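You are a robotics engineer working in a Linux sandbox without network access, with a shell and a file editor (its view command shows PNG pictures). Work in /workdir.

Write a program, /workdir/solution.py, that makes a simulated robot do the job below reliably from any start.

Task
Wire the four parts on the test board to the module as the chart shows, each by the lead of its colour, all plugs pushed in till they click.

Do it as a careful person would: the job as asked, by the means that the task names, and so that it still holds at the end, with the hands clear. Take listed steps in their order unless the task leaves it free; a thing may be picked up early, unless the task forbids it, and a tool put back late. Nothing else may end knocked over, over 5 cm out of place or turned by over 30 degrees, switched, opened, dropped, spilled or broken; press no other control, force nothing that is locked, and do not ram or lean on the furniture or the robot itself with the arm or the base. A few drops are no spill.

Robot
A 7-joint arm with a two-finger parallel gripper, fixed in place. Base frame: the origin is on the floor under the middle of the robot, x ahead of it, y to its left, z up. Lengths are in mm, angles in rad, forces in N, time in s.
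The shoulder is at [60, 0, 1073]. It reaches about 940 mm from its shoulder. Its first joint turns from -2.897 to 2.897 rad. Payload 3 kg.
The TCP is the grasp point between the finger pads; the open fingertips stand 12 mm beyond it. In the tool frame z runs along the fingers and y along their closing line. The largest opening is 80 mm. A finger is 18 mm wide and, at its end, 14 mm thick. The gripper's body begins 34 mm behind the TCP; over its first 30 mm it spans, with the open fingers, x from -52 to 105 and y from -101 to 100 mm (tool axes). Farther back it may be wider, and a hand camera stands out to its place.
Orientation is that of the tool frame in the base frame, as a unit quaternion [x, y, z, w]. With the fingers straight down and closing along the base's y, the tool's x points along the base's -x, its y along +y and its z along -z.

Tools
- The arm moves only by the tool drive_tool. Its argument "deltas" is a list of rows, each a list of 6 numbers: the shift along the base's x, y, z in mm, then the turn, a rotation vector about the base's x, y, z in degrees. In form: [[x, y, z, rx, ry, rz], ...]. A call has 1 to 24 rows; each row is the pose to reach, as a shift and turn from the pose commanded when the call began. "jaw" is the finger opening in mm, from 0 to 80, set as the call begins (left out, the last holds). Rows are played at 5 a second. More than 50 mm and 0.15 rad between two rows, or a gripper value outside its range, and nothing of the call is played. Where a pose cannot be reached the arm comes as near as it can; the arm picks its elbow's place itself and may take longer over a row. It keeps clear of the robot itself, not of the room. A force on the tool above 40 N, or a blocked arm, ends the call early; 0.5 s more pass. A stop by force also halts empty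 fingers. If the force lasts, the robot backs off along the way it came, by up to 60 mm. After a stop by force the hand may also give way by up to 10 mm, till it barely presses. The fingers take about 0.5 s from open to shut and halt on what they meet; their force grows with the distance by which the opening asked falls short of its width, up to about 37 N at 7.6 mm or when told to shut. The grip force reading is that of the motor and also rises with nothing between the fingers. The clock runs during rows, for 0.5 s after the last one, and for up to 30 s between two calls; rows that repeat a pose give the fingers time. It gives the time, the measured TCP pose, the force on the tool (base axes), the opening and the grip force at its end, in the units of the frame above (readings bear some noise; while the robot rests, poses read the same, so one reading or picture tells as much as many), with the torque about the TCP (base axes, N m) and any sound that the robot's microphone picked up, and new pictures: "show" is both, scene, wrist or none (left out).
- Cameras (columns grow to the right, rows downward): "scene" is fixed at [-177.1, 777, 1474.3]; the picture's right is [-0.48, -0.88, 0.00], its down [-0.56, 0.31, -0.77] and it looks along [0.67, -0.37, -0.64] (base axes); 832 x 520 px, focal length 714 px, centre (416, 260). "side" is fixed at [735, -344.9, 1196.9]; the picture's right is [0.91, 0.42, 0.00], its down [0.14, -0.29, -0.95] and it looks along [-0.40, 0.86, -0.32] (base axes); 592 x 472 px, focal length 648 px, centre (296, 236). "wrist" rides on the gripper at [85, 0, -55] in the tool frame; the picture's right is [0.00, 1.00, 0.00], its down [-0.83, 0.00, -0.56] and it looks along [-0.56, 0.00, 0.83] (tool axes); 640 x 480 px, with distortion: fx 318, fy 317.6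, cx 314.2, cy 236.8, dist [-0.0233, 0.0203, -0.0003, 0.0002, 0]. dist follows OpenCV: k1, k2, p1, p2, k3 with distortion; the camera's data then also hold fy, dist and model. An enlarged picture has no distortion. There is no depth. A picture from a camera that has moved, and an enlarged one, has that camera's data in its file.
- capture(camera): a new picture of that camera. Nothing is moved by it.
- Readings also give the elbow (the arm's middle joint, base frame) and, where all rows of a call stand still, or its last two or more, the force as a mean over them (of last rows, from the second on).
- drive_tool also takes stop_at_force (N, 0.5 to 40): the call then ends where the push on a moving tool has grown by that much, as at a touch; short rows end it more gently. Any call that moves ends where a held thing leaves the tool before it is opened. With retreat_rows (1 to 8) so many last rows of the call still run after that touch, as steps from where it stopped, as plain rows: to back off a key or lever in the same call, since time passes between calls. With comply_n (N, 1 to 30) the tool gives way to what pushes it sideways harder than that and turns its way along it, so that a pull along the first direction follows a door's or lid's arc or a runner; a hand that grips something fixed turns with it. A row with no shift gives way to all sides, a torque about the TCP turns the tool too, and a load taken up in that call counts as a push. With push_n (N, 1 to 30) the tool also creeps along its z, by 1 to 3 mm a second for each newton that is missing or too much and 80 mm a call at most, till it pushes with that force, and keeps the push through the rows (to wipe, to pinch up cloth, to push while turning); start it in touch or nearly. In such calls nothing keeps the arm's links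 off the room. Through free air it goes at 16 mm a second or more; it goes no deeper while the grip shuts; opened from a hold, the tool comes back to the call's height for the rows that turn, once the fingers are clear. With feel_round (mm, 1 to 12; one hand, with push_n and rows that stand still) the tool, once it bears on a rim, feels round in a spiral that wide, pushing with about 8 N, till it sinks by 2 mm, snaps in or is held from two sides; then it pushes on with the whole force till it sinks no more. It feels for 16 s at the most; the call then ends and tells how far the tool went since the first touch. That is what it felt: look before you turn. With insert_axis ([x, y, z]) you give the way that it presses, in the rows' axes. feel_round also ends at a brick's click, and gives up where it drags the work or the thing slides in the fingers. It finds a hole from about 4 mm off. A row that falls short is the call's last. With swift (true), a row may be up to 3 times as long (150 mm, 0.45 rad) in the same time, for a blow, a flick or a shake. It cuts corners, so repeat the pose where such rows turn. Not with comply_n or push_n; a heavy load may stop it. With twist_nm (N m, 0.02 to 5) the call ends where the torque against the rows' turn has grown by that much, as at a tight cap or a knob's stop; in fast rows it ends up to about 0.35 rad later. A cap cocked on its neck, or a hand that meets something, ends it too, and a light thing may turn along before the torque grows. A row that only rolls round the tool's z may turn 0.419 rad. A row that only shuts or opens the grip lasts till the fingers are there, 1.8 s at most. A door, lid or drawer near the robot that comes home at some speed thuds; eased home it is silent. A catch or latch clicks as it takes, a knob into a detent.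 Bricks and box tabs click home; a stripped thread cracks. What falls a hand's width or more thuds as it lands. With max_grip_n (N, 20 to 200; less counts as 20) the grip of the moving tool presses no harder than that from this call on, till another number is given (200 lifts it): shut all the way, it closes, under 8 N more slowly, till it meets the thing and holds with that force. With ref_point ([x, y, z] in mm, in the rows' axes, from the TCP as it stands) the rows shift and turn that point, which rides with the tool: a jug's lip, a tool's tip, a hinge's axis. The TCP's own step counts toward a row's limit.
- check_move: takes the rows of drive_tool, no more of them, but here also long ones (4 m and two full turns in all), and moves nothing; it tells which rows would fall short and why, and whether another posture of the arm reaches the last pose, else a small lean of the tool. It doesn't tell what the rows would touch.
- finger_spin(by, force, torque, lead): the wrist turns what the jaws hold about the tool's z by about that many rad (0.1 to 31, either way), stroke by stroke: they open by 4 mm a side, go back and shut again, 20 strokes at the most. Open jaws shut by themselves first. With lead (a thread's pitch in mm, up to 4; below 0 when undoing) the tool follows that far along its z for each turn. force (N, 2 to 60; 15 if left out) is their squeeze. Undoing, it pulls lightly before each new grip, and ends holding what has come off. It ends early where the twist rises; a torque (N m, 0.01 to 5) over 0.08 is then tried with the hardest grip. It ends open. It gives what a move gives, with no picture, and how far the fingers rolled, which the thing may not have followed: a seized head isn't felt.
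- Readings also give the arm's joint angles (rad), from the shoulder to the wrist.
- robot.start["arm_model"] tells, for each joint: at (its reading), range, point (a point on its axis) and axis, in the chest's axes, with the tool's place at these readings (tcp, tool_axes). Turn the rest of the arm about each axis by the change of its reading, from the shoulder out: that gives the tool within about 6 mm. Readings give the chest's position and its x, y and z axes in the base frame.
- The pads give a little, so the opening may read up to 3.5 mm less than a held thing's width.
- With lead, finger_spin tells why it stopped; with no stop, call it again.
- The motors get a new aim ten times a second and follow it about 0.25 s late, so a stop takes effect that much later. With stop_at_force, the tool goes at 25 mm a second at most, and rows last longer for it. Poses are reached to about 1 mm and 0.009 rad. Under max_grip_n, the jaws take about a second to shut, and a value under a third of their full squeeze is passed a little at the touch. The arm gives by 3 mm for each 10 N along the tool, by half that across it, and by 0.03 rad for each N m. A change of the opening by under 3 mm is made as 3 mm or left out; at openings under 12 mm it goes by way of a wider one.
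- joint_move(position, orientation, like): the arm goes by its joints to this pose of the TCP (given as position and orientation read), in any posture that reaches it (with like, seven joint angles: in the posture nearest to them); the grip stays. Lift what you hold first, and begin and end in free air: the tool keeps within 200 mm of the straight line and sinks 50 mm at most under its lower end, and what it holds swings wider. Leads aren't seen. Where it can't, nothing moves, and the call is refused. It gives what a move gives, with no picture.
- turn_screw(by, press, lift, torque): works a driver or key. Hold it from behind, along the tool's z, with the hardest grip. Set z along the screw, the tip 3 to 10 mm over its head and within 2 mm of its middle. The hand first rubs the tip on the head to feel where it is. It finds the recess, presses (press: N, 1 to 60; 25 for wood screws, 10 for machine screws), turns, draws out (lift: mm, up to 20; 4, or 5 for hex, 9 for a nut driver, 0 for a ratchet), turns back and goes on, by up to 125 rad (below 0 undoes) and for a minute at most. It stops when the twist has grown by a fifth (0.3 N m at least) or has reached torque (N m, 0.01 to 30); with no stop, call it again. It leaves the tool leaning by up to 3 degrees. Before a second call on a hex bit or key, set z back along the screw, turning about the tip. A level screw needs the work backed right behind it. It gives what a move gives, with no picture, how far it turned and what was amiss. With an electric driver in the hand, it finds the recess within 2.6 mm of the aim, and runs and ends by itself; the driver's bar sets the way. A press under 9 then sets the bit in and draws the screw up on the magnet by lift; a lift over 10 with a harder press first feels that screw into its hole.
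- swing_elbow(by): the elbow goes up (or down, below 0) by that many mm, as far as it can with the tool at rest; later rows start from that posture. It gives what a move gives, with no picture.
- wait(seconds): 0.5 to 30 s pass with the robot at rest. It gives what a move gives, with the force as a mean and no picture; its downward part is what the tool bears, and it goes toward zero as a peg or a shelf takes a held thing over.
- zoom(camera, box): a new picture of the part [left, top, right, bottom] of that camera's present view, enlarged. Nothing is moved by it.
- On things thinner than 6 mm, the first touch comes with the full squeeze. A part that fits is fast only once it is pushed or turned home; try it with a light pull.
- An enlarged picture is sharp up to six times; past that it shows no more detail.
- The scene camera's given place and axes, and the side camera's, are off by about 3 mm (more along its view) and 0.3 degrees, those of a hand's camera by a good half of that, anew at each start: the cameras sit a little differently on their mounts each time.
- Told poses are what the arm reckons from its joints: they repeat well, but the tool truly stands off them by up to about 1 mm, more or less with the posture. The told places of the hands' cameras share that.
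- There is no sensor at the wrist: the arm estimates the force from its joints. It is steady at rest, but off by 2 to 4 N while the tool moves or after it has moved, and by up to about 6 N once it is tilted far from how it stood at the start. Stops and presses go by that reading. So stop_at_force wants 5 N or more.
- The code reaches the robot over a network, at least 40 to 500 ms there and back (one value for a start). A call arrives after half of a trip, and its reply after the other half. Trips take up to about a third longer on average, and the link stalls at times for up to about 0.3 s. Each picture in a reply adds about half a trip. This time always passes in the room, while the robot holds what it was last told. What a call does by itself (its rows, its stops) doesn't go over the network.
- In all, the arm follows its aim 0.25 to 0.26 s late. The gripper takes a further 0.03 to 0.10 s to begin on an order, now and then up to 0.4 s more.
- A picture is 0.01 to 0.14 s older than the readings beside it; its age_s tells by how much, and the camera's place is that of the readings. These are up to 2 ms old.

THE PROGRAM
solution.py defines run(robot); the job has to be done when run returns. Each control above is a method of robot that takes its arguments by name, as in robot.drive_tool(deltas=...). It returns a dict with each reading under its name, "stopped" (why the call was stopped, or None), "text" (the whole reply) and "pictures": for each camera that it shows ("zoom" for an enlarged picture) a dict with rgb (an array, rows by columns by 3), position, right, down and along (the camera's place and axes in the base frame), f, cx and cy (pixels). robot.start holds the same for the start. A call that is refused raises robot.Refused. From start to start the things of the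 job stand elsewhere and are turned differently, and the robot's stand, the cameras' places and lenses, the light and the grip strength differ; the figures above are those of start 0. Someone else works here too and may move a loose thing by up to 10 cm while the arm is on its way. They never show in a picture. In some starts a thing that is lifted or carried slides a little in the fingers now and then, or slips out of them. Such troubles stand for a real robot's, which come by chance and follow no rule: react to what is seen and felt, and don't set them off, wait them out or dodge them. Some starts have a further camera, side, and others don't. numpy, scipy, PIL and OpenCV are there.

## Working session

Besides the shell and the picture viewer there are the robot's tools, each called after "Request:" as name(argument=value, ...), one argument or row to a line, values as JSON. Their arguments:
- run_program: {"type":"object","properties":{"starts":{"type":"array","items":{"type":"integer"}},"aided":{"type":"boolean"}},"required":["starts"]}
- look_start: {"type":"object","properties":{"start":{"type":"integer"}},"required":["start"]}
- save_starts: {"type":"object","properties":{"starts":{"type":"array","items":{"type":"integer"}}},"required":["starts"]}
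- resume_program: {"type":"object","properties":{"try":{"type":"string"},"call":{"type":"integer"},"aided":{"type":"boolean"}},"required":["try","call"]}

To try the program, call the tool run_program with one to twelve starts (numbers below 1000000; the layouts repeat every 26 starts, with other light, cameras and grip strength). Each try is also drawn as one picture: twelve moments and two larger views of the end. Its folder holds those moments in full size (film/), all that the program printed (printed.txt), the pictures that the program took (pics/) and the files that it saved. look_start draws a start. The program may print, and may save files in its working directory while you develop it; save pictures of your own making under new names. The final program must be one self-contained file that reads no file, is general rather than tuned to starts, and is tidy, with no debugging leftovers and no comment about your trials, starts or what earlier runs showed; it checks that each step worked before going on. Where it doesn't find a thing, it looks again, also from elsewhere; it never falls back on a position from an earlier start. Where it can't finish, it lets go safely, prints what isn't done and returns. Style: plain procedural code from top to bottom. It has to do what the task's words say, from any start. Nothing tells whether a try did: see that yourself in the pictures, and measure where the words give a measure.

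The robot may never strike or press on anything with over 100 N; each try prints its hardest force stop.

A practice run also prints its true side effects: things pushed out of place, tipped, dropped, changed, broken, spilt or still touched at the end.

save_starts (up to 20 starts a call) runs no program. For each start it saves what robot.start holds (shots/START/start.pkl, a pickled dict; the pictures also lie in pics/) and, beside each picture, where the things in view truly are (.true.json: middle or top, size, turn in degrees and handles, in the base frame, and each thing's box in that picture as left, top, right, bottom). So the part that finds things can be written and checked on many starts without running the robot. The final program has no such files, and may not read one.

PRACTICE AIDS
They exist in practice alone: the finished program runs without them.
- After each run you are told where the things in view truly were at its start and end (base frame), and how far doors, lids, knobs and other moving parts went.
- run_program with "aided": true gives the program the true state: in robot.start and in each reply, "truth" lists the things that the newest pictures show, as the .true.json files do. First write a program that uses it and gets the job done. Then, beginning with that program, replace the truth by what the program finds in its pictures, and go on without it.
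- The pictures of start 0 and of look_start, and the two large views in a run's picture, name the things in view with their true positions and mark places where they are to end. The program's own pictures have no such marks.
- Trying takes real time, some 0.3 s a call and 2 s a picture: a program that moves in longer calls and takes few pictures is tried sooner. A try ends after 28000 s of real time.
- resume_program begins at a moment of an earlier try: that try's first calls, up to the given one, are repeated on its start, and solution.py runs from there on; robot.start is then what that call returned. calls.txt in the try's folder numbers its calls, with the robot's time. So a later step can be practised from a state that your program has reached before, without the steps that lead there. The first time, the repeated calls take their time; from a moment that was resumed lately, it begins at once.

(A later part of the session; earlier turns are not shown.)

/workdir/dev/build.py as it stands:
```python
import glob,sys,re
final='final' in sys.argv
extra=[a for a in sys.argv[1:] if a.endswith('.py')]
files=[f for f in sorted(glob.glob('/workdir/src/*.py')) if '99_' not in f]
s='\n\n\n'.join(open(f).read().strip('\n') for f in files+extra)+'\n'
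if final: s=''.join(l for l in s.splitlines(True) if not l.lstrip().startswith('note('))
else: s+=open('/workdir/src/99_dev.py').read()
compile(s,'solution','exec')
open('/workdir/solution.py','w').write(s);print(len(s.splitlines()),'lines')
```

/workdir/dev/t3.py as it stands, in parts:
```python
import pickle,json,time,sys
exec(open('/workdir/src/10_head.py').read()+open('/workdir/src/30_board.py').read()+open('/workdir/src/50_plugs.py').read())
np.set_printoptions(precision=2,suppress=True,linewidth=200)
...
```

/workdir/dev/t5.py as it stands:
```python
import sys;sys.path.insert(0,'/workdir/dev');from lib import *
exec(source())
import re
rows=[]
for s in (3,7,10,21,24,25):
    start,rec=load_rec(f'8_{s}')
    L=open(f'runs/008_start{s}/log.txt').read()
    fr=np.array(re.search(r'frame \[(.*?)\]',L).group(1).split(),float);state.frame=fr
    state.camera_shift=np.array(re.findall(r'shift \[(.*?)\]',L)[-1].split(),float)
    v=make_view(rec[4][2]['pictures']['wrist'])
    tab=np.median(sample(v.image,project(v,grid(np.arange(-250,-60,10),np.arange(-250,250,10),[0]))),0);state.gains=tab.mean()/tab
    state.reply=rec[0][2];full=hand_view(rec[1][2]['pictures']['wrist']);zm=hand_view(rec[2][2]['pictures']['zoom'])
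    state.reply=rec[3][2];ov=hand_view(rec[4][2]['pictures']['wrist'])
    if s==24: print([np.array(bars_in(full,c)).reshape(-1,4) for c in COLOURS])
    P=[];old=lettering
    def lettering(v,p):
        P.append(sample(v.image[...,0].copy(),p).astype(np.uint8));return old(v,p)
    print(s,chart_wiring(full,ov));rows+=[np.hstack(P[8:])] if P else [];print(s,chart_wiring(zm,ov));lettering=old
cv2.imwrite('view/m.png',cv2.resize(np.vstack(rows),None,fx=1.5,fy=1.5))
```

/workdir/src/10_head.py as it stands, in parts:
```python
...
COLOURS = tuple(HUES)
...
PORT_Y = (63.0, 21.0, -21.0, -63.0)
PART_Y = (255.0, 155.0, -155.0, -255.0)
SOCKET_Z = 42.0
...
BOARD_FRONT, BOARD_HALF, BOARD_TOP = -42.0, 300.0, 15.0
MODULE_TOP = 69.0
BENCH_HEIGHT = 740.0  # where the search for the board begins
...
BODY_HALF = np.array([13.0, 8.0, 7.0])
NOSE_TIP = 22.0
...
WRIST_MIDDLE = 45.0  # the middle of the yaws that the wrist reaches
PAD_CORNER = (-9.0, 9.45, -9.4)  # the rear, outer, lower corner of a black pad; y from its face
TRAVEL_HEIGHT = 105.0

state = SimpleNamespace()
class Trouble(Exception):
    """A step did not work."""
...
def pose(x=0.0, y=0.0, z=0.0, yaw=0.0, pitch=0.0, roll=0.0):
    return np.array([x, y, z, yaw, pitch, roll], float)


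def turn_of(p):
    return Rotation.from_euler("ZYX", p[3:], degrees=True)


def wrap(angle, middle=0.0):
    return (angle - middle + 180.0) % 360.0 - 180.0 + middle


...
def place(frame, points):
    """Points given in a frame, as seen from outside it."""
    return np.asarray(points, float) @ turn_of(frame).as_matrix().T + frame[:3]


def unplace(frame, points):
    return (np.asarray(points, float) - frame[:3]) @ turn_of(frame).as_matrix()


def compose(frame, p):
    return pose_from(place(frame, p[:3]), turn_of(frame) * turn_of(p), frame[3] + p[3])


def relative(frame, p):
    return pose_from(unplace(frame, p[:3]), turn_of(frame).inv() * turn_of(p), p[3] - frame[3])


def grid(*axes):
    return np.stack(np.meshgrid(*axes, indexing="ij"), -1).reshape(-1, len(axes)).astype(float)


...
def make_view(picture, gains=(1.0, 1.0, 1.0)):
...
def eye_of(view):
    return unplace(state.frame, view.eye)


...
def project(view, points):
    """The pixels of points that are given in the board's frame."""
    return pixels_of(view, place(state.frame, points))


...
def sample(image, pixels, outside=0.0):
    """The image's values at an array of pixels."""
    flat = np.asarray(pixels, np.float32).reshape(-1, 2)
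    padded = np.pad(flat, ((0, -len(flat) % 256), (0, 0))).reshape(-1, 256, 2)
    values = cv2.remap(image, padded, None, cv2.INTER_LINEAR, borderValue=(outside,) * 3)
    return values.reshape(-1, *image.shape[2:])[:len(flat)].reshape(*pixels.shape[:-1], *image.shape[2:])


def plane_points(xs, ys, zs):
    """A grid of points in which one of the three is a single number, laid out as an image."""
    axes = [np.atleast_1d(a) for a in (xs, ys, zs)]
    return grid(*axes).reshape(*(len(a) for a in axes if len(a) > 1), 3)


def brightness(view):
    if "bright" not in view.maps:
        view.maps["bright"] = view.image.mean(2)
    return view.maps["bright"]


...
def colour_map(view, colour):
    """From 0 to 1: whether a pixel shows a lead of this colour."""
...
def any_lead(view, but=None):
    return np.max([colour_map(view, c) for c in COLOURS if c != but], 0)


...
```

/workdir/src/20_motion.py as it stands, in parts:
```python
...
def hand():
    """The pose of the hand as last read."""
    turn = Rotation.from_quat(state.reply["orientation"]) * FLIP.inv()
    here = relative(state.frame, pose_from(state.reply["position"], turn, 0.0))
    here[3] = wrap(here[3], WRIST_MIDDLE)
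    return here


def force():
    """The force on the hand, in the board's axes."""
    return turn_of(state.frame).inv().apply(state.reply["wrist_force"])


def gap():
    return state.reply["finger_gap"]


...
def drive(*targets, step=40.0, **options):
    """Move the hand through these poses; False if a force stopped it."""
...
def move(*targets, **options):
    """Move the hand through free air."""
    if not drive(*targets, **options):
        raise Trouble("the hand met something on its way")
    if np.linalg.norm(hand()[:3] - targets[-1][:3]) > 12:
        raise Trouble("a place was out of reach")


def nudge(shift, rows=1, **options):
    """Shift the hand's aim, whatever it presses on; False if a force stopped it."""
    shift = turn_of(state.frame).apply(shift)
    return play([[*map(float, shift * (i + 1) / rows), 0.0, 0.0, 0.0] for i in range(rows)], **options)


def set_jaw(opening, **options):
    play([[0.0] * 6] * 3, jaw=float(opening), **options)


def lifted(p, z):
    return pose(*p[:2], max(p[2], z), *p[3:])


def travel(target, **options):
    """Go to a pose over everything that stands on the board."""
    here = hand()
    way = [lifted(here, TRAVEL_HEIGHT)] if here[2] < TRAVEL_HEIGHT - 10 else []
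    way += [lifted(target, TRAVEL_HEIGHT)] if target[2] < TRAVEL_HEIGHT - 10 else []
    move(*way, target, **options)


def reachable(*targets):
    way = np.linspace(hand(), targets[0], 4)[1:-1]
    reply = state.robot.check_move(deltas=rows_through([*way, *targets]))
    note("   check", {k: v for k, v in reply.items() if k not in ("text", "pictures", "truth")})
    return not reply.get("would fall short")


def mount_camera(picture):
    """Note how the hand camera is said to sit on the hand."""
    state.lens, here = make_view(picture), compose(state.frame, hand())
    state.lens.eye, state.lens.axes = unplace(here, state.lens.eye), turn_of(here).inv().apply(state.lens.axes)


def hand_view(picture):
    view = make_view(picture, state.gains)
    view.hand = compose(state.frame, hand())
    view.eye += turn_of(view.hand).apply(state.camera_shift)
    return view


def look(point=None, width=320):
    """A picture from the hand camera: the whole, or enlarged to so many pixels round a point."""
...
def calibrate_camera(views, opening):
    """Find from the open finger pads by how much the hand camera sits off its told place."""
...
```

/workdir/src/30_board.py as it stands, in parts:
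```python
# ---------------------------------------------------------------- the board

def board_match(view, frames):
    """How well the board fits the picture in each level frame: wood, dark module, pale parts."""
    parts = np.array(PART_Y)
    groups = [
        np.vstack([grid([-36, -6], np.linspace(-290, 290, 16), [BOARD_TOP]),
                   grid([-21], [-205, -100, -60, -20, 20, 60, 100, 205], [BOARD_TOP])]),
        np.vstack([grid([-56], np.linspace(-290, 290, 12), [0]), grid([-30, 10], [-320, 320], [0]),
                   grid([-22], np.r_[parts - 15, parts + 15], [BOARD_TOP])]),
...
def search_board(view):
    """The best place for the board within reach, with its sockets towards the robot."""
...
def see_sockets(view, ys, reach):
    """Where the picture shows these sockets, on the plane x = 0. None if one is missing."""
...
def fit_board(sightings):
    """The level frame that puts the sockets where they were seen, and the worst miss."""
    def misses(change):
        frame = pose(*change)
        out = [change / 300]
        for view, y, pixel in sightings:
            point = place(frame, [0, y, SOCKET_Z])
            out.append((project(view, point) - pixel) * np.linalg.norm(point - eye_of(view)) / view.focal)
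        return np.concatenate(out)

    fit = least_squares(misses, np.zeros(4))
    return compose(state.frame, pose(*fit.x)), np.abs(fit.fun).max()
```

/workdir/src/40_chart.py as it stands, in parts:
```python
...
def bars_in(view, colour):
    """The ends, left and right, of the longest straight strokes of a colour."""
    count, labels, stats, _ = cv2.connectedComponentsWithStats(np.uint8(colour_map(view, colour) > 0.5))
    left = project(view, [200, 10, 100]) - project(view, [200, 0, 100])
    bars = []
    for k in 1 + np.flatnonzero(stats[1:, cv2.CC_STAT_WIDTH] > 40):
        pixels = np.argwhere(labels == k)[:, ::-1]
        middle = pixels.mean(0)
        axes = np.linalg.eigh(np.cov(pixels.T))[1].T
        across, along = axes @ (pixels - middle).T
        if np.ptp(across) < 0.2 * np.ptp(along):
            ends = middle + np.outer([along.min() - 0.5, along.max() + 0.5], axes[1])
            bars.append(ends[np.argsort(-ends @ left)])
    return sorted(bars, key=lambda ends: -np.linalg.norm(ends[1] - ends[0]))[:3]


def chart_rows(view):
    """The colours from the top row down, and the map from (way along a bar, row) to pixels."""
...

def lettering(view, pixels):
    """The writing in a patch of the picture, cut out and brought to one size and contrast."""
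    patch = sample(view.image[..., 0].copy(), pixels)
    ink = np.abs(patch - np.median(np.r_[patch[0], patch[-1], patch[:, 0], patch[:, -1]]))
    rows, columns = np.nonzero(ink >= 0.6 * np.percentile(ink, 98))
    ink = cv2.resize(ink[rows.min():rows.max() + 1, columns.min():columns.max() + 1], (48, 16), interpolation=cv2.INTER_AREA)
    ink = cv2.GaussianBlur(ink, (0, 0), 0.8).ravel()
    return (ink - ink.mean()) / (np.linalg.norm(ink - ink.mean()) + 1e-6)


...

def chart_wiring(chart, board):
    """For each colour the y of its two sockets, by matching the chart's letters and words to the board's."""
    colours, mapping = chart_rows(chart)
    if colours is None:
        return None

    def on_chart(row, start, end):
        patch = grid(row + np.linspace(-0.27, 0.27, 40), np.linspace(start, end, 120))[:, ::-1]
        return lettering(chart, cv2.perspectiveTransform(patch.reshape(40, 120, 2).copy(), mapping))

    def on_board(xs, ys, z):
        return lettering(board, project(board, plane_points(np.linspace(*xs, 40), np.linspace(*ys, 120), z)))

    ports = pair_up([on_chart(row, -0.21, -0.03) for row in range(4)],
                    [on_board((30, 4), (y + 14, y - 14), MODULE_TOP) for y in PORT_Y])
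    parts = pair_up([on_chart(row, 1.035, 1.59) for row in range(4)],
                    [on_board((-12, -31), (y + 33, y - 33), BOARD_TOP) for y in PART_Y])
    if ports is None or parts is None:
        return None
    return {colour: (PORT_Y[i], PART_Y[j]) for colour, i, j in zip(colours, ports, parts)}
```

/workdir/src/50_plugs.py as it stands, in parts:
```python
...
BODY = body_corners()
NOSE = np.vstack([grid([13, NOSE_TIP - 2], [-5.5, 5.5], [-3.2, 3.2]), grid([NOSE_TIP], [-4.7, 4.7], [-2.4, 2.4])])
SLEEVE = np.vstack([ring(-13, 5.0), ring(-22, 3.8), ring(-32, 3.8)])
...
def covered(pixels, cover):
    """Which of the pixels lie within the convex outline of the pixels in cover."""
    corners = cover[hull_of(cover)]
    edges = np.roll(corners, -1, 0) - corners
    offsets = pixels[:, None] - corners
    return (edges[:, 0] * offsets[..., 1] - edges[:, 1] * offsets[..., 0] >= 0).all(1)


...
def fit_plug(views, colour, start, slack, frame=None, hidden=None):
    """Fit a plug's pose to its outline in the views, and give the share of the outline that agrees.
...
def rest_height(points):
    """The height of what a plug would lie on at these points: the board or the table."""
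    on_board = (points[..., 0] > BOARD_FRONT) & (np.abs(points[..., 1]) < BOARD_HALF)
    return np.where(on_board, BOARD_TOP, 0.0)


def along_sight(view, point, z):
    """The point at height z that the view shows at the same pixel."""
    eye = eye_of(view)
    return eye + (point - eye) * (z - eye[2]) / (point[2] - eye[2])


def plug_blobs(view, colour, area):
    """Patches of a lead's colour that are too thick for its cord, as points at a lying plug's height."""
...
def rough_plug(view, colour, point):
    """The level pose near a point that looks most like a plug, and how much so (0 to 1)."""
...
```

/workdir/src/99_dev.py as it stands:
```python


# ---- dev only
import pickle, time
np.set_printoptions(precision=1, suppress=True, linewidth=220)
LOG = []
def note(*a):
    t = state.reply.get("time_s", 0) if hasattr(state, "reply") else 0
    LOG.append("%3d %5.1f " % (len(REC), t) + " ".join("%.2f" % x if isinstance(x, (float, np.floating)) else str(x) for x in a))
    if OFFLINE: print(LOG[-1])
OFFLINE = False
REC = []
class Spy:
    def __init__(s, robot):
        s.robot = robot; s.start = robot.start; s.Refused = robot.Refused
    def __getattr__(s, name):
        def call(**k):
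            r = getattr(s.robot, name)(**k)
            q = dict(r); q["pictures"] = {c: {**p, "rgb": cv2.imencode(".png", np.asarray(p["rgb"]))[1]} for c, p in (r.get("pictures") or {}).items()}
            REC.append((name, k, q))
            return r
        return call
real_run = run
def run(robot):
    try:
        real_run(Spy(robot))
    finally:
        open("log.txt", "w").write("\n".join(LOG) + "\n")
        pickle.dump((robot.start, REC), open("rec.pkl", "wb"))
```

View /workdir/view/m.png

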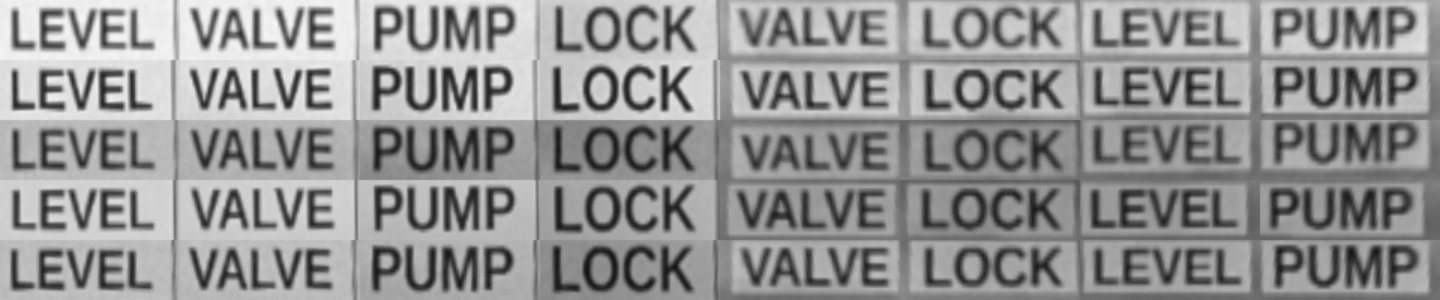

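```bash
cd /workdir && python3 - <<'E'
p='src/40_chart.py';s=open(p).read()
a=s.index('def lettering');b=s.index('def chart_wiring')
s=s[:a]+'''def likeness(writing, patch):
    """How well a piece of writing is found in a larger patch, at about its size."""
    return max(cv2.matchTemplate(patch, cv2.resize(writing, None, fx=fx, fy=fy), cv2.TM_CCOEFF_NORMED).max()
               for fx, fy in grid(np.arange(0.8, 1.21, 0.025), np.arange(0.8, 1.21, 0.1)))


def pair_up(writings, patches):
    """For each writing, the patch that shows the same. None if that is not clear."""
    scores = np.array([[likeness(writing, patch) for patch in patches] for writing in writings])
    partners, ranked = scores.argmax(1), np.sort(scores, 1)
    note("likeness", np.round(ranked[:, -1] * 100), np.round(ranked[:, -2] * 100), partners)
    clear = len(set(partners)) == len(writings) and (ranked[:, -1] > np.maximum(ranked[:, -2] + 0.06, 0.6)).all()
    return partners if clear else None


def chart_wiring(chart, board):
    """For each colour the y of its two sockets, by matching the chart's letters and words to the board's."""
    colours, mapping = chart_rows(chart)
    if colours is None:
        return None

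    def on_chart(row, start, end, size):
        patch = grid(row + np.linspace(-0.27, 0.27, size[0]), np.linspace(start, end, size[1]))[:, ::-1]
        return sample(brightness(chart), cv2.perspectiveTransform(patch.reshape(*size, 2).copy(), mapping))

    def on_board(x, y, z, half_width):
        points = plane_points(x - np.arange(-17, 17, 0.5), y - np.arange(-half_width, half_width, 0.5), z)
        return sample(brightness(board), project(board, points))

    ports = pair_up([on_chart(row, -0.21, -0.03, (30, 34)) for row in range(4)],
                    [on_board(17, y, MODULE_TOP, 20) for y in PORT_Y])
    parts = pair_up([on_chart(row, 1.05, 1.57, (30, 112)) for row in range(4)],
                    [on_board(-21, y, BOARD_TOP, 42) for y in PART_Y])
    if ports is None or parts is None:
        return None
    return {colour: (PORT_Y[i], PART_Y[j]) for colour, i, j in zip(colours, ports, parts)}
'''
s=s.replace('''    count, labels, stats, _ = cv2.connectedComponentsWithStats(np.uint8(colour_map(view, colour) > 0.5))
''','''    own = cv2.morphologyEx(np.uint8(colour_map(view, colour) > 0.4), cv2.MORPH_CLOSE, np.ones((1, 9)))
    _, labels, stats, _ = cv2.connectedComponentsWithStats(own)
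''')
open(p,'w').write(s)
s=open('dev/t5.py').read()
s=s[:s.index('    if s==24')]+'''    print(s,chart_wiring(full,ov),chart_wiring(zm,ov) is not None)
'''
open('dev/t5.py','w').write(s)
E
time python3 dev/t5.py
```

```text
  0   6.8 likeness [99. 98. 98. 98.] [74. 81. 77. 83.] [0 1 2 3]
  0   6.8 likeness [85. 89. 93. 94.] [47. 47. 47. 53.] [2 0 3 1]
  0   6.8 likeness [95. 95. 95. 95.] [69. 79. 75. 80.] [0 1 2 3]
  0   6.8 likeness [84. 86. 88. 90.] [44. 42. 44. 51.] [2 0 3 1]
3 {'yellow': (63.0, -155.0), 'red': (21.0, 255.0), 'green': (-21.0, -255.0), 'blue': (-63.0, 155.0)} True
  0   6.2 likeness [98. 98. 98. 97.] [71. 82. 76. 80.] [0 1 2 3]
  0   6.2 likeness [85. 89. 90. 91.] [48. 43. 48. 49.] [2 0 3 1]
  0   6.2 likeness [96. 94. 95. 94.] [69. 78. 73. 78.] [0 1 2 3]
  0   6.2 likeness [83. 87. 88. 89.] [44. 43. 45. 47.] [2 0 3 1]
7 {'yellow': (63.0, -155.0), 'red': (21.0, 255.0), 'green': (-21.0, -255.0), 'blue': (-63.0, 155.0)} True
  0   6.7 likeness [98. 98. 97. 98.] [73. 80. 76. 80.] [0 1 2 3]
  0   6.7 likeness [83. 88. 88. 89.] [47. 46. 45. 52.] [2 0 3 1]
  0   6.7 likeness [82. 74. 67. 72.] [80. 73. 65. 66.] [3 0 1 0]
  0   6.7 likeness [82. 84. 84. 86.] [42. 42. 42. 49.] [2 0 3 1]
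10 {'yellow': (63.0, -155.0), 'red': (21.0, 255.0), 'green': (-21.0, -255.0), 'blue': (-63.0, 155.0)} False
  0   7.3 likeness [99. 97. 97. 98.] [71. 81. 75. 80.] [0 1 2 3]
  0   7.3 likeness [87. 88. 90. 91.] [47. 42. 46. 49.] [2 0 3 1]
  0   7.3 likeness [96. 95. 94. 95.] [68. 77. 72. 78.] [0 1 2 3]
  0   7.3 likeness [85. 86. 88. 88.] [44. 39. 43. 47.] [2 0 3 1]
21 {'yellow': (63.0, -155.0), 'red': (21.0, 255.0), 'green': (-21.0, -255.0), 'blue': (-63.0, 155.0)} True
  0   6.8 likeness [99. 98. 98. 98.] [80. 85. 79. 84.] [0 1 2 3]
  0   6.8 likeness [77. 85. 88. 87.] [50. 47. 50. 52.] [2 0 3 1]
  0   6.8 likeness [94. 93. 93. 94.] [75. 82. 74. 80.] [0 1 2 3]
  0   6.8 likeness [71. 79. 81. 81.] [42. 40. 44. 46.] [2 0 3 1]
24 {'yellow': (63.0, -155.0), 'red': (21.0, 255.0), 'green': (-21.0, -255.0), 'blue': (-63.0, 155.0)} True
  0   7.3 likeness [98. 97. 98. 97.] [74. 81. 77. 79.] [0 1 2 3]
  0   7.3 likeness [86. 88. 89. 92.] [46. 44. 48. 52.] [2 0 3 1]
  0   7.3 likeness [96. 94. 94. 94.] [70. 78. 74. 77.] [0 1 2 3]
  0   7.3 likeness [82. 87. 86. 88.] [42. 43. 45. 49.] [2 0 3 1]
25 {'yellow': (63.0, -155.0), 'red': (21.0, 255.0), 'green': (-21.0, -255.0), 'blue': (-63.0, 155.0)} True
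real	0m11.864s
user	0m11.953s
sys	0m0.108s
```

```bash
cd /workdir && cat >> src/30_board.py <<'E'
def board_pictures():
    """Pictures that may show the board: the fixed cameras', then the hand camera's from all round."""
    for name, picture in state.robot.start["pictures"].items():
        if name != "wrist":
            yield make_view(picture)
    for bearing in (45, 0, 90, -45):
        state.frame = pose(yaw=bearing)
        move(pose(420, 0, BENCH_HEIGHT + 420), jaw=80.0)
        state.frame = pose()
        yield look()


def measure_sockets():
    """Look closely at all sockets and set the board's frame by them; False if they don't fit."""
    sightings = []
    for ys in (PORT_Y, PART_Y[:2], PART_Y[2:]):
        for x, z in ((-15, TRAVEL_HEIGHT), (0, TRAVEL_HEIGHT + 30)):
            travel(pose(x, np.mean(ys), z), jaw=80.0)
            view = look([-10, np.mean(ys), 35], 400)
            seen = see_sockets(view, ys, 28)
            if seen is not None:
                new = [(view, y, project(view, point)) for y, point in zip(ys, seen)]
                frame, miss = fit_board(sightings + new)
                note("sockets", frame, miss)
                if miss < 1.5:
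                    state.frame, sightings = frame, sightings + new
                    break
    return len(sightings) >= 6


def find_board():
    """Find the board, and on the way tune the hand camera's place and colours."""
    first = hand_view(state.robot.start["pictures"]["wrist"])
    views = [first] if gap() > 79 else []
    for picture in board_pictures():
        state.frame = pose()
        frame, score = search_board(picture)
        note("board", frame, score)
        if score < 0.3:
            continue
        state.frame, state.gains = pose(*frame), np.ones(3)
        for spot in (CHART_SPOTS[0], LOOKOUTS[0]):
            travel(spot, jaw=80.0)
            views.append(look())
        calibrate_camera(views, gap())
        table = np.median(sample(views[-1].image, project(views[-1], grid(range(-250, -60, 10), range(-250, 250, 10), [0]))), 0)
        state.gains = table.mean() / table
        if measure_sockets():
            return
    raise Trouble("the test board was not found")
E
python3 - <<'E'
p='/workdir/src/30_board.py';s=open(p).read()
s=s.replace('np.abs(fit.fun).max()\n\n\ndef board_pictures','np.abs(fit.fun).max()\n\n\ndef board_pictures')
s=s.replace('# ---------------------------------------------------------------- the board\n','''# ---------------------------------------------------------------- the board

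# Poses of the hand from which it sees the table before the board, and the chart behind it.
LOOKOUTS = [pose(-120, 0, 300, pitch=20), pose(-90, 200, 260, pitch=15), pose(-90, -200, 260, pitch=15),
            pose(20, 0, 330, pitch=15), pose(-220, 0, 300, pitch=20)]
CHART_SPOTS = [pose(-120, 0, 380, pitch=-30), pose(-80, 80, 330, pitch=-38), pose(-80, -80, 330, pitch=-38),
               pose(-180, 0, 420, pitch=-30)]

''')
open(p,'w').write(s)
E
cat >> src/40_chart.py <<'E'


def read_chart():
    for spot in CHART_SPOTS:
        travel(spot, jaw=80.0)
        chart = look()
        travel(LOOKOUTS[0])
        wiring = chart_wiring(chart, look())
        if wiring:
            return wiring
    raise Trouble("the chart could not be read")
E
cat >> src/50_plugs.py <<'E'


def seated_pose(y, short=0.0):
    """The pose of a plug in the socket at y, or so many mm short of it."""
    return pose(-BODY_HALF[0] - short, y, SOCKET_Z)


def loose_plugs(view, colour):
    """The rough poses of the plugs of a colour that the view shows outside the sockets."""
    taken = [along_sight(view, seated_pose(y)[:3], BODY_HALF[2]) for y in state.seated]
    found = []
    for point in plug_blobs(view, colour, (-360, 130, -420, 420)):
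        if all(np.linalg.norm(point - other) > 18 for other in taken):
            found.append(rough_plug(view, colour, along_sight(view, point, BODY_HALF[2] + rest_height(point))))
    note("loose", colour, [(p[:4], round(score, 2)) for p, score in found])
    return [p for p, score in sorted(found, key=lambda f: -f[1]) if score > 0.62]


def thickness_map(view, colour, near):
    """How far (mm) each pixel lies within a lead of this colour, for things near a point."""
    scale = view.focal[0] / np.linalg.norm(near - eye_of(view))
    return cv2.distanceTransform(np.uint8(colour_map(view, colour) > 0.5), cv2.DIST_L2, 3) / np.float32(scale)


def close_fit(views, colour, guess):
    """The pose of the plug nearest to a guess, from two close views. None if none is seen."""
    top, rear = views
    x, y = guess[:2]
    blobs = plug_blobs(top, colour, (x - 55, x + 55, y - 55, y + 55))
    aim = along_sight(top, guess[:3], BODY_HALF[2])
    if not blobs:
        return None
    blob = min(blobs, key=lambda point: np.linalg.norm(point - aim))
    ray = np.array([along_sight(top, blob, z) for z in np.arange(BODY_HALF[2], 85, 1.5)])
    inside = sample(thickness_map(rear, colour, guess[:3]), project(rear, ray))
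    rough, _ = rough_plug(top, colour, ray[np.argmax(np.minimum(inside, 8) - 0.03 * ray[:, 2])])
    best, best_share = None, 0.55
    for yaw, pitch, roll in itertools.product((0, 180), (0, 25, -25, 50), (0, 90, 35, -35)):
        start = rough + pose(yaw=yaw, pitch=pitch, roll=roll)
        plug, share = fit_plug(views, colour, start, np.array([10, 10, 8, 30, 20, 20.0]))
        note("  fit", start, "->", plug, share)
        if share > best_share:
            best, best_share = plug, share
        if share > 0.78:
            break
    if best is not None:
        best[3], best[5] = wrap(best[3], WRIST_MIDDLE), (best[5] + 90) % 180 - 90
    return best


def inspect_plug(colour, guess, side):
    """Look at a plug from two near places. Gives its pose and the views."""
    views = []
    for offset in (pose(55, 55 * side, 100), pose(-3, 0, 60)):
        spot = compose(pose(*guess[:3], np.clip(wrap(guess[3], WRIST_MIDDLE), -115, 195)), offset)
        while clearance(spot, 60) < 15:
            spot[2] += 5
        travel(spot, jaw=60.0)
        views.append(look(guess[:3], 300))
    plug = close_fit(views, colour, guess)
    if plug is None:
        raise Trouble(f"the {colour} plug is not where it was seen")
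    return plug, views


def plug_in_hand(view, colour, expected):
    """The held plug's pose in the hand's frame, or None if it can't be made out."""
    here = hand()
    best, best_share = None, 0.6
    for x, z, pitch in itertools.product((0, 5, -5), (0, -4), (0, 20, -20)):
        start = expected + pose(x=x, z=z, pitch=pitch)

        def behind_pads(points):
            return (np.abs(points[:, 1]) > 6) & (np.abs(place(start, points)[:, 0] - 3) < 12)

        held, share = fit_plug([view], colour, start, np.array([4, 0.7, 4, 2, 12, 3.0]), here, behind_pads)
        note("  held", start, "->", held, share)
        if share > best_share:
            best, best_share = held, share
        if share > 0.85:
            break
    return best
E
cat > src/60_grip.py <<'E'
# ---------------------------------------------------------------- gripping

# What the hand must keep clear of: x from, x to, y from, y to, top.
FIXTURES = [(-2000, 2000, -2000, 2000, 0), (BOARD_FRONT, 88, -BOARD_HALF, BOARD_HALF, BOARD_TOP),
            (0, 73, -89, 89, MODULE_TOP), (40, 73, -89, 89, 80), (125, 400, -450, 450, 270),
            *(box for y in PART_Y for box in ((0, 25, y - 15, y + 15, 58), (25, 88, y - 25, y + 25, 70),
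                                              (30, 60, y - 13, y + 13, 81)))]
HAND_BODY = np.vstack([grid(np.linspace(-32, 32, 5), np.linspace(-101, 101, 35), [34]),
                       grid([42, 52], [-20, -7, 7, 20], [34]), grid(np.linspace(-120, -60, 7), [-22, 0, 22], [42])])
FINGER_SECTION = np.array([(0, -12), (7, -12), (14, -12), (14, -3), (14, 6), (20, 14), (26, 22)], float)


def clearance(p, opening):
    """How far the hand in this pose stays from the table and the board; the body counts 2 mm less."""
    fingers = np.array([(x, side * (opening / 2 + y), z) for x in (-9, 9) for side in (1, -1) for y, z in FINGER_SECTION])
    boxes = np.array(FIXTURES + [(-35, 0, y - 8, y + 8, SOCKET_Z + 7) for y in state.seated], float).T

    def distance(points):
        x, y, z = place(p, points).T[..., None]
        return np.max([boxes[0] - x, x - boxes[1], boxes[2] - y, y - boxes[3], z - boxes[4]], 0).min()

    return min(distance(fingers), distance(HAND_BODY) - 2)


def hand_for(plug, held):
    """The hand's pose that brings a held plug to a pose."""
    p = compose(plug, relative(held, pose()))
    p[3] = wrap(p[3], WRIST_MIDDLE)
    return p


def can_insert(held, y):
    return clearance(hand_for(seated_pose(y), held), 18) > 0.4


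def cords_round(views, colour, plug):
    """Points near a plug at which both views show the core of a cord or of another plug."""
    span = np.arange(-36, 37, 1.5)
    points = grid(plug[0] + span, plug[1] + span, np.arange(2, plug[2] + 40, 1.5))
    local = unplace(plug, points)
    points = points[(np.abs(local[:, 1]) > BODY_HALF[1] + 1) & (points[:, 2] > rest_height(points))]
    filled = np.zeros(len(points), bool)
    for name in COLOURS:
        shown, possible = [], []
        for view in views:
            pixels = project(view, points)
            on_plug = np.any([covered(pixels, project(view, place(plug, s))) for s in (1.08 * BODY, SLEEVE)], 0)
            behind = on_plug & (points[:, 2] < plug[2] + BODY_HALF[2])
            shown.append((sample(thickness_map(view, name, plug[:3]), pixels) > 1.0) & ~(on_plug & (name == colour)))
            possible.append(shown[-1] | behind)
        filled |= np.all(possible, 0) & np.any(shown, 0)
    return points[filled]


def plan_grip(plug, cords, y):
    """The best way to take a plug for the socket at y: hand pose, opening and the plug's pose in the hand."""
    options = []
    for along, rise, yaw, pitch, roll in itertools.product(
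            (-3, 0, 3, -6, -9, -12, 7, 11, 15), np.arange(8, 14.6, 0.8), (0, 180), (0, -15, 15, -30, 30, -45),
            (0, 7, -7, 11, -11, 14, -14, 17, -17, 21, -21, 28, -28)):
        cost = rise + 0.4 * abs(along + 3) + 0.1 * abs(yaw) + 0.3 * abs(pitch) + 0.2 * abs(roll)
        options.append((cost, along, rise, yaw, pitch, roll))
    plans = []
    for cost, along, rise, yaw, pitch, roll in sorted(options):
        if len(plans) > 8 and cost > min(plans, key=lambda plan: plan[0])[0] + 3:
            break
        grip = compose(compose(plug, pose(along, 0, 0, yaw, pitch, roll)), pose(z=rise))
        grip[3] = wrap(grip[3], WRIST_MIDDLE)
        opening = 2 * BODY_HALF[1] + 6 + 0.15 * abs(roll)
        if rise > 16.5 - 0.14 * abs(roll) or clearance(grip, opening) < 1:
            continue
        held = relative(compose(pose(along, 0, 0, yaw, pitch), pose(z=rise)), pose())
        x, across, z = unplace(grip, cords).T
        in_the_way = np.sum((np.abs(x) < 11.5) & (np.abs(across) < opening / 2 + 16) & (z > -14.5))
        cost += 6 * np.log1p(in_the_way / 4) + 12 * (not can_insert(held, y))
        cost += 8 * sum(np.linalg.norm(grip - other) < 5 for other in state.failed_grips)
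        plans.append((cost, grip, opening, held))
        note("    plan", cost, (along, round(rise, 1), yaw, pitch, roll), in_the_way) if cost <= min(p[0] for p in plans) else None
    tested = {}
    for _, grip, opening, held in sorted(plans, key=lambda plan: plan[0]):
        kind = tuple(np.round(grip[3:] / 10))
        if kind not in tested:
            tested[kind] = reachable(compose(grip, pose(z=30)), grip)
        if tested[kind]:
            return grip, opening, held
    raise Trouble("there is no way to grip the plug where it lies")


def holding():
    """Whether the opening is that of a plug held by its sides."""
    return -1.7 < gap() - 2 * BODY_HALF[1] < 0.5


def let_go():
    """Open the fingers a little and draw them out."""
    set_jaw(max(gap(), 2 * BODY_HALF[1]) + 9)
    move(compose(hand(), pose(z=40)), step=20)


def take(grip, opening):
    state.failed_grips.append(grip)
    move(compose(grip, pose(z=28)), jaw=float(opening))
    drive(grip, step=4, stop_at_force=9)
    if unplace(grip, hand()[:3])[2] > 2.5:
        move(compose(grip, pose(z=40)))
        raise Trouble("the fingers met something above the plug")
    set_jaw(0)
    if not holding():
        let_go()
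        raise Trouble("the fingers did not close on the plug's sides")
    state.failed_grips.pop()


def carry(*targets):
    if not drive(*targets, step=25) or not holding():
        raise Trouble("the plug was lost or held back on the way")


def free_spot(near):
    """A clear place on the table, near a point, where a plug can be gripped from straight above."""
    xs, ys = np.arange(-280, -60, 2.0), np.arange(-330, 330, 2.0)
    points = plane_points(xs, ys, 3.0)
    clear = np.uint8(sample(any_lead(state.overview), project(state.overview, points)) < 0.3)
    room = 2 * cv2.distanceTransform(clear, cv2.DIST_L2, 3)
    merit = np.minimum(room, 40) - 0.2 * np.linalg.norm(points[..., :2] - near[:2], axis=-1)
    merit[(points[..., 0] > -125) | (points[..., 0] < -220) | (np.abs(points[..., 1]) > 270)] = -np.inf
    return points[np.unravel_index(np.argmax(merit), merit.shape)]


def lay_down(held):
    """Put the held plug on a clear part of the table, turned so that it can be taken well."""
    here = hand()
    heading = np.clip(wrap(here[3] + held[3]), -80, 80)
    yaw = wrap(heading - held[3], WRIST_MIDDLE)
    lowest = min(place(held, np.vstack([BODY, NOSE]))[:, 2].min(), -12)
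    spot = pose(*free_spot(here)[:2], 1.5 - lowest, yaw)
    drive(lifted(here, CARRY_HEIGHT), lifted(spot, CARRY_HEIGHT), spot + pose(z=12), step=25)
    if holding():
        drive(spot, step=3, stop_at_force=7)
    let_go()
E
cat > src/70_insert.py <<'E'
# ---------------------------------------------------------------- plugging in

NOSE_LENGTH = NOSE_TIP - BODY_HALF[0]
GIVE = 0.27  # mm by which the arm gives for each newton of the push


def aim(colour, y, held):
    """From one picture of plug and socket: how the plug is held, and the pose it has when home."""
    view = look(place(hand(), place(held, [10, 0, 3])), 190)
    held = plug_in_hand(view, colour, held)
    if held is None or not holding():
        raise Trouble("the plug is not seen in the fingers")
    home = seated_pose(y)
    seen = see_sockets(view, [y], 3)
    note("aim", held, "socket", None if seen is None else seen[0] - [0, y, SOCKET_Z])
    if seen is not None and np.abs(seen[0][1:] - home[1:3]).max() < 2.5:
        home[1:3] = seen[0][1:]
    return held, home


def ease_off(depth):
    """Take the push off the plug; depth is by how much the hand's aim lies ahead of it."""
    nudge([-depth, 0, 0], rows=2)


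def push_home(end):
    """Push the held plug on along x, harder step by step, till it clicks. At end the hand has it home."""
    state.clicked = False
    rest = force()[0]
    way = end[0] - hand()[0]
    nudge([way + 12 * GIVE, 0, 0], rows=int(way) + 4, stop_at_force=26)
    for _ in range(5):
        push = rest - force()[0]
        if state.clicked or push > 29 or state.reply["stopped"] or not holding():
            break
        nudge([min(33 - push, 8) * GIVE, 0, 0], rows=2)
    short = end[0] - hand()[0]
    note("pushed: short", short, "clicked", state.clicked)
    ease_off(max(rest - force()[0] - 2, 0) * GIVE)
    return state.clicked


def enter(end):
    """Slide the nose gently into the socket; False if it meets the rim."""
    start = end - pose(x=NOSE_LENGTH + 3.5)
    carry(start)
    for _ in range(2):
        if np.abs(start - hand())[1:3].max() > 0.25:
            carry(start)
    rest = force()[0]
    nudge([end[0] - hand()[0] - 4, 0, 0], rows=7, stop_at_force=7)
    short = end[0] - hand()[0]
    note("entered: short", short, "push", rest - force()[0], "off", (hand() - end)[1:])
    return short < NOSE_LENGTH - 3


def plug_in(colour, y, held):
    """Carry the held plug to the socket at y and push it in. False if it has to be gripped anew."""
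    before = hand_for(seated_pose(y, NOSE_LENGTH + 17), held)
    carry(lifted(before, CARRY_HEIGHT) - pose(x=12), before)
    for attempt in range(5):
        held, home = aim(colour, y, held)
        if not can_insert(held, y):
            break
        home[1:3] += ((0, 0), (0, 0), (0, 0.8), (0, -0.8), (0.7, 0))[attempt]
        end = hand_for(home, held)
        if enter(end) and push_home(end):
            let_go()
            return True
        carry(hand() - pose(x=10), hand_for(seated_pose(y, NOSE_LENGTH + 17), held))
    lay_down(held)
    return False


def check_sockets(wiring):
    """Look at every socket that should hold a plug, and strike off those that don't."""
    colours = {y: colour for colour, ys in wiring.items() for y in ys}
    for y in sorted(state.seated):
        travel(pose(-5, y, TRAVEL_HEIGHT), jaw=80.0)
        view = look(seated_pose(y)[:3], 200)
        plug, share = fit_plug([view], colours[y], seated_pose(y), np.array([4, 1, 0.3, 2, 1, 2.0]))
        note("socket", y, plug - seated_pose(y), share)
E
cat > src/80_main.py <<'E'
# ---------------------------------------------------------------- the job

def open_sockets(wiring, colour):
    return [y for y in wiring[colour] if y not in state.seated]


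def choose_plug(wiring, troubles):
    """Look over the table and choose the next plug. Gives its colour, rough pose and socket."""
    colours = [colour for colour in wiring if open_sockets(wiring, colour)]
    first = sum(troubles.values()) // 3 % len(LOOKOUTS) if state.doubt else 0
    for spot in LOOKOUTS[first:] + LOOKOUTS[:first]:
        travel(spot, jaw=80.0)
        state.overview = look()
        choices = []
        for colour in colours:
            sockets = sorted(open_sockets(wiring, colour))
            plugs = loose_plugs(state.overview, colour)[:len(sockets)]
            if len(plugs) == 2:
                # The plug on the left goes to the socket on the left, so that the cord stays uncrossed.
                left = sum(turn_of(p).apply([0, 1, 0]) for p in plugs) + [0, 0.5, 0]
                plugs.sort(key=lambda p: p[:3] @ left)
            elif plugs:
                sockets.sort(key=lambda y: abs(y - plugs[0][1]))
            for plug, y in zip(plugs, sockets):
                rank = 300 * (troubles[colour] // 3) + 400 * len(sockets) + 400 * (len(sockets) - len(plugs)) - plug[0]
                choices.append((rank, colour, plug, y))
        if choices:
            return min(choices, key=lambda choice: choice[0])[1:]
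    raise Trouble("no loose plug is seen")


def connect(colour, guess, y, side):
    """Take one plug and put it into its socket, or lay it where it can be taken better."""
    plug, views = inspect_plug(colour, guess, side)
    note("plug", colour, plug, "for", y)
    if abs(plug[5]) > 50:
        raise Trouble("the plug lies on its side")
    grip, opening, held = plan_grip(plug, cords_round(views, colour, plug), y)
    note("grip", grip, opening, held)
    take(grip, opening)
    up = compose(grip, pose(z=30))
    carry(up, pose(*lifted(up + pose(z=15), CARRY_HEIGHT + rest_height(up))[:4]))
    if not can_insert(held, y):
        lay_down(held)
    elif plug_in(colour, y, held):
        state.seated.add(y)


def free_the_hand():
    """After a trouble: put down whatever is still held, and lift the hand."""
    if 2 < gap() < 19 and state.reply["grasp_force"] > 8:
        lay_down(pose(3, 0, -12))
    drive(lifted(hand(), TRAVEL_HEIGHT), step=20)


def wire(wiring):
    troubles = dict.fromkeys(wiring, 0)
    for _ in range(20):
        if len(state.seated) == 2 * len(wiring):
            check_sockets(wiring)
            return
        colour, guess, y = choose_plug(wiring, troubles)
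        try:
            state.doubt = False
            connect(colour, guess, y, side=(-1) ** troubles[colour])
        except Trouble as trouble:
            note("TROUBLE", colour, trouble)
            troubles[colour] += 1
            state.doubt = True
            free_the_hand()


def run(robot):
    state.robot, state.reply, state.frame = robot, robot.start, pose()
    state.gains, state.camera_shift = np.ones(3), np.zeros(3)
    state.seated, state.failed_grips, state.clicked, state.doubt = set(), [], False, False
    mount_camera(robot.start["pictures"]["wrist"])
    try:
        find_board()
        wiring = read_chart()
        wire(wiring)
    except Trouble as trouble:
        print("Not done:", trouble)
    travel(LOOKOUTS[0], jaw=80.0)
    print(len(state.seated), "plugs are in")
E
sed -i 's/^TRAVEL_HEIGHT = 105.0/TRAVEL_HEIGHT, CARRY_HEIGHT = 105.0, 75.0/' src/10_head.py; python3 dev/build.py
```

```text
1144 lines
```

Request:
run_program(
  starts=[0,3,4],
)

```text
start 0: the program ran to its end; ended at 812 s after 591 calls; force stops 0; side effects: none; picture: runs/009_start0/film.png
truly, at the start (base frame, mm): red lead middle [307.0, 546.0, 744.0]; red plug middle [411.0, 511.0, 747.0], turned -122.0 degrees; red plug middle [384.0, 469.0, 747.0], turned -122.0 degrees; blue lead middle [472.0, 282.0, 744.0]; blue plug middle [377.0, 335.0, 747.0], turned 71.0 degrees; blue plug middle [364.0, 288.0, 747.0], turned 74.0 degrees; yellow lead middle [243.0, 509.0, 744.0]; yellow plug middle [317.0, 429.0, 747.0], turned -152.0 degrees; yellow plug middle [274.0, 404.0, 747.0], turned -150.0 degrees; green lead middle [532.0, 302.0, 743.0]; green plug middle [490.0, 402.0, 747.0], turned 35.0 degrees; green plug middle [449.0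, 372.0, 747.0], turned 38.0 degrees
truly, at the end (base frame, mm): red lead middle [217.0, 477.0, 744.0]; red plug middle [159.0, 614.0, 747.0], turned -5.0 degrees; red plug middle [378.0, 469.0, 747.0], turned -85.0 degrees; blue lead middle [470.0, 284.0, 744.0]; blue plug middle [373.0, 336.0, 747.0], turned 72.0 degrees; blue plug middle [364.0, 288.0, 747.0], turned 74.0 degrees; yellow lead middle [285.0, 518.0, 745.0]; yellow plug middle [330.0, 535.0, 748.0], turned -77.0 degrees; yellow plug middle [263.0, 401.0, 747.0], turned 132.0 degrees; green lead middle [520.0, 260.0, 746.0]; green plug middle [572.0, 285.0, 749.0], turned 22.0 degrees; green plug middle [434.0, 356.0, 747.0], turned -131.0 degrees; wiring chart middle [593.0, 806.0, 873.0], turned -37.0 degrees
0 plugs are in

start 3: the program ran to its end; ended at 618 s after 445 calls; force stops 0; side effects: none; picture: runs/009_start3/film.png
truly, at the start (base frame, mm): red lead middle [386.0, 554.0, 743.0]; red plug middle [488.0, 515.0, 747.0], turned -124.0 degrees; red plug middle [460.0, 473.0, 747.0], turned -124.0 degrees; blue lead middle [586.0, 168.0, 743.0]; blue plug middle [539.0, 267.0, 747.0], turned 39.0 degrees; blue plug middle [500.0, 235.0, 747.0], turned 39.0 degrees; yellow lead middle [337.0, 426.0, 743.0]; yellow plug middle [431.0, 371.0, 747.0], turned -134.0 degrees; yellow plug middle [396.0, 335.0, 747.0], turned -134.0 degrees; green lead middle [653.0, 292.0, 743.0]; green plug middle [599.0, 387.0, 747.0], turned 43.0 degrees; green plug middle [562.0, 353.0, 747.0], turned 43.0 degrees
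truly, at the end (base frame, mm): red lead middle [453.0, 516.0, 760.0]; red plug middle [433.0, 652.0, 782.0], turned -44.0 degrees; red plug middle [598.0, 485.0, 782.0], turned -44.0 degrees; blue lead middle [586.0, 168.0, 743.0]; blue plug middle [539.0, 267.0, 747.0], turned 39.0 degrees; blue plug middle [500.0, 235.0, 747.0], turned 39.0 degrees; yellow lead middle [337.0, 426.0, 743.0]; yellow plug middle [431.0, 371.0, 747.0], turned -134.0 degrees; yellow plug middle [396.0, 335.0, 747.0], turned -134.0 degrees; green lead middle [640.0, 225.0, 747.0]; green plug middle [665.0, 218.0, 751.0], turned -51.0 degrees; green plug middle [540.0, 334.0, 747.0], turned -126.0 degrees; wiring chart middle [764.0, 718.0, 873.0], turned -42.0 degrees
Not done: a place was out of reach
2 plugs are in

start 4: the program ran to its end; ended at 490 s after 359 calls; force stops 0; side effects: none; picture: runs/009_start4/film.png
truly, at the start (base frame, mm): red lead middle [347.0, 544.0, 744.0]; red plug middle [433.0, 477.0, 747.0], turned -141.0 degrees; red plug middle [394.0, 445.0, 747.0], turned -142.0 degrees; blue lead middle [569.0, 180.0, 743.0]; blue plug middle [492.0, 257.0, 747.0], turned 58.0 degrees; blue plug middle [466.0, 215.0, 747.0], turned 58.0 degrees; yellow lead middle [363.0, 461.0, 743.0]; yellow plug middle [445.0, 389.0, 747.0], turned -147.0 degrees; yellow plug middle [404.0, 360.0, 747.0], turned -145.0 degrees; green lead middle [603.0, 280.0, 743.0]; green plug middle [534.0, 364.0, 747.0], turned 53.0 degrees; green plug middle [504.0, 324.0, 747.0], turned 53.0 degrees
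truly, at the end (base frame, mm): red lead middle [336.0, 497.0, 753.0]; red plug middle [292.0, 497.0, 748.0], turned -137.0 degrees; red plug middle [456.0, 397.0, 749.0], turned 63.0 degrees; blue lead middle [569.0, 180.0, 743.0]; blue plug middle [492.0, 257.0, 747.0], turned 58.0 degrees; blue plug middle [466.0, 215.0, 747.0], turned 58.0 degrees; yellow lead middle [505.0, 385.0, 761.0]; yellow plug middle [498.0, 516.0, 782.0], turned -43.0 degrees; yellow plug middle [651.0, 362.0, 782.0], turned -48.0 degrees; green lead middle [594.0, 254.0, 763.0]; green plug middle [555.0, 301.0, 748.0], turned 103.0 degrees; green plug middle [503.0, 303.0, 748.0], turned -17.0 degrees
2 plugs are in
```

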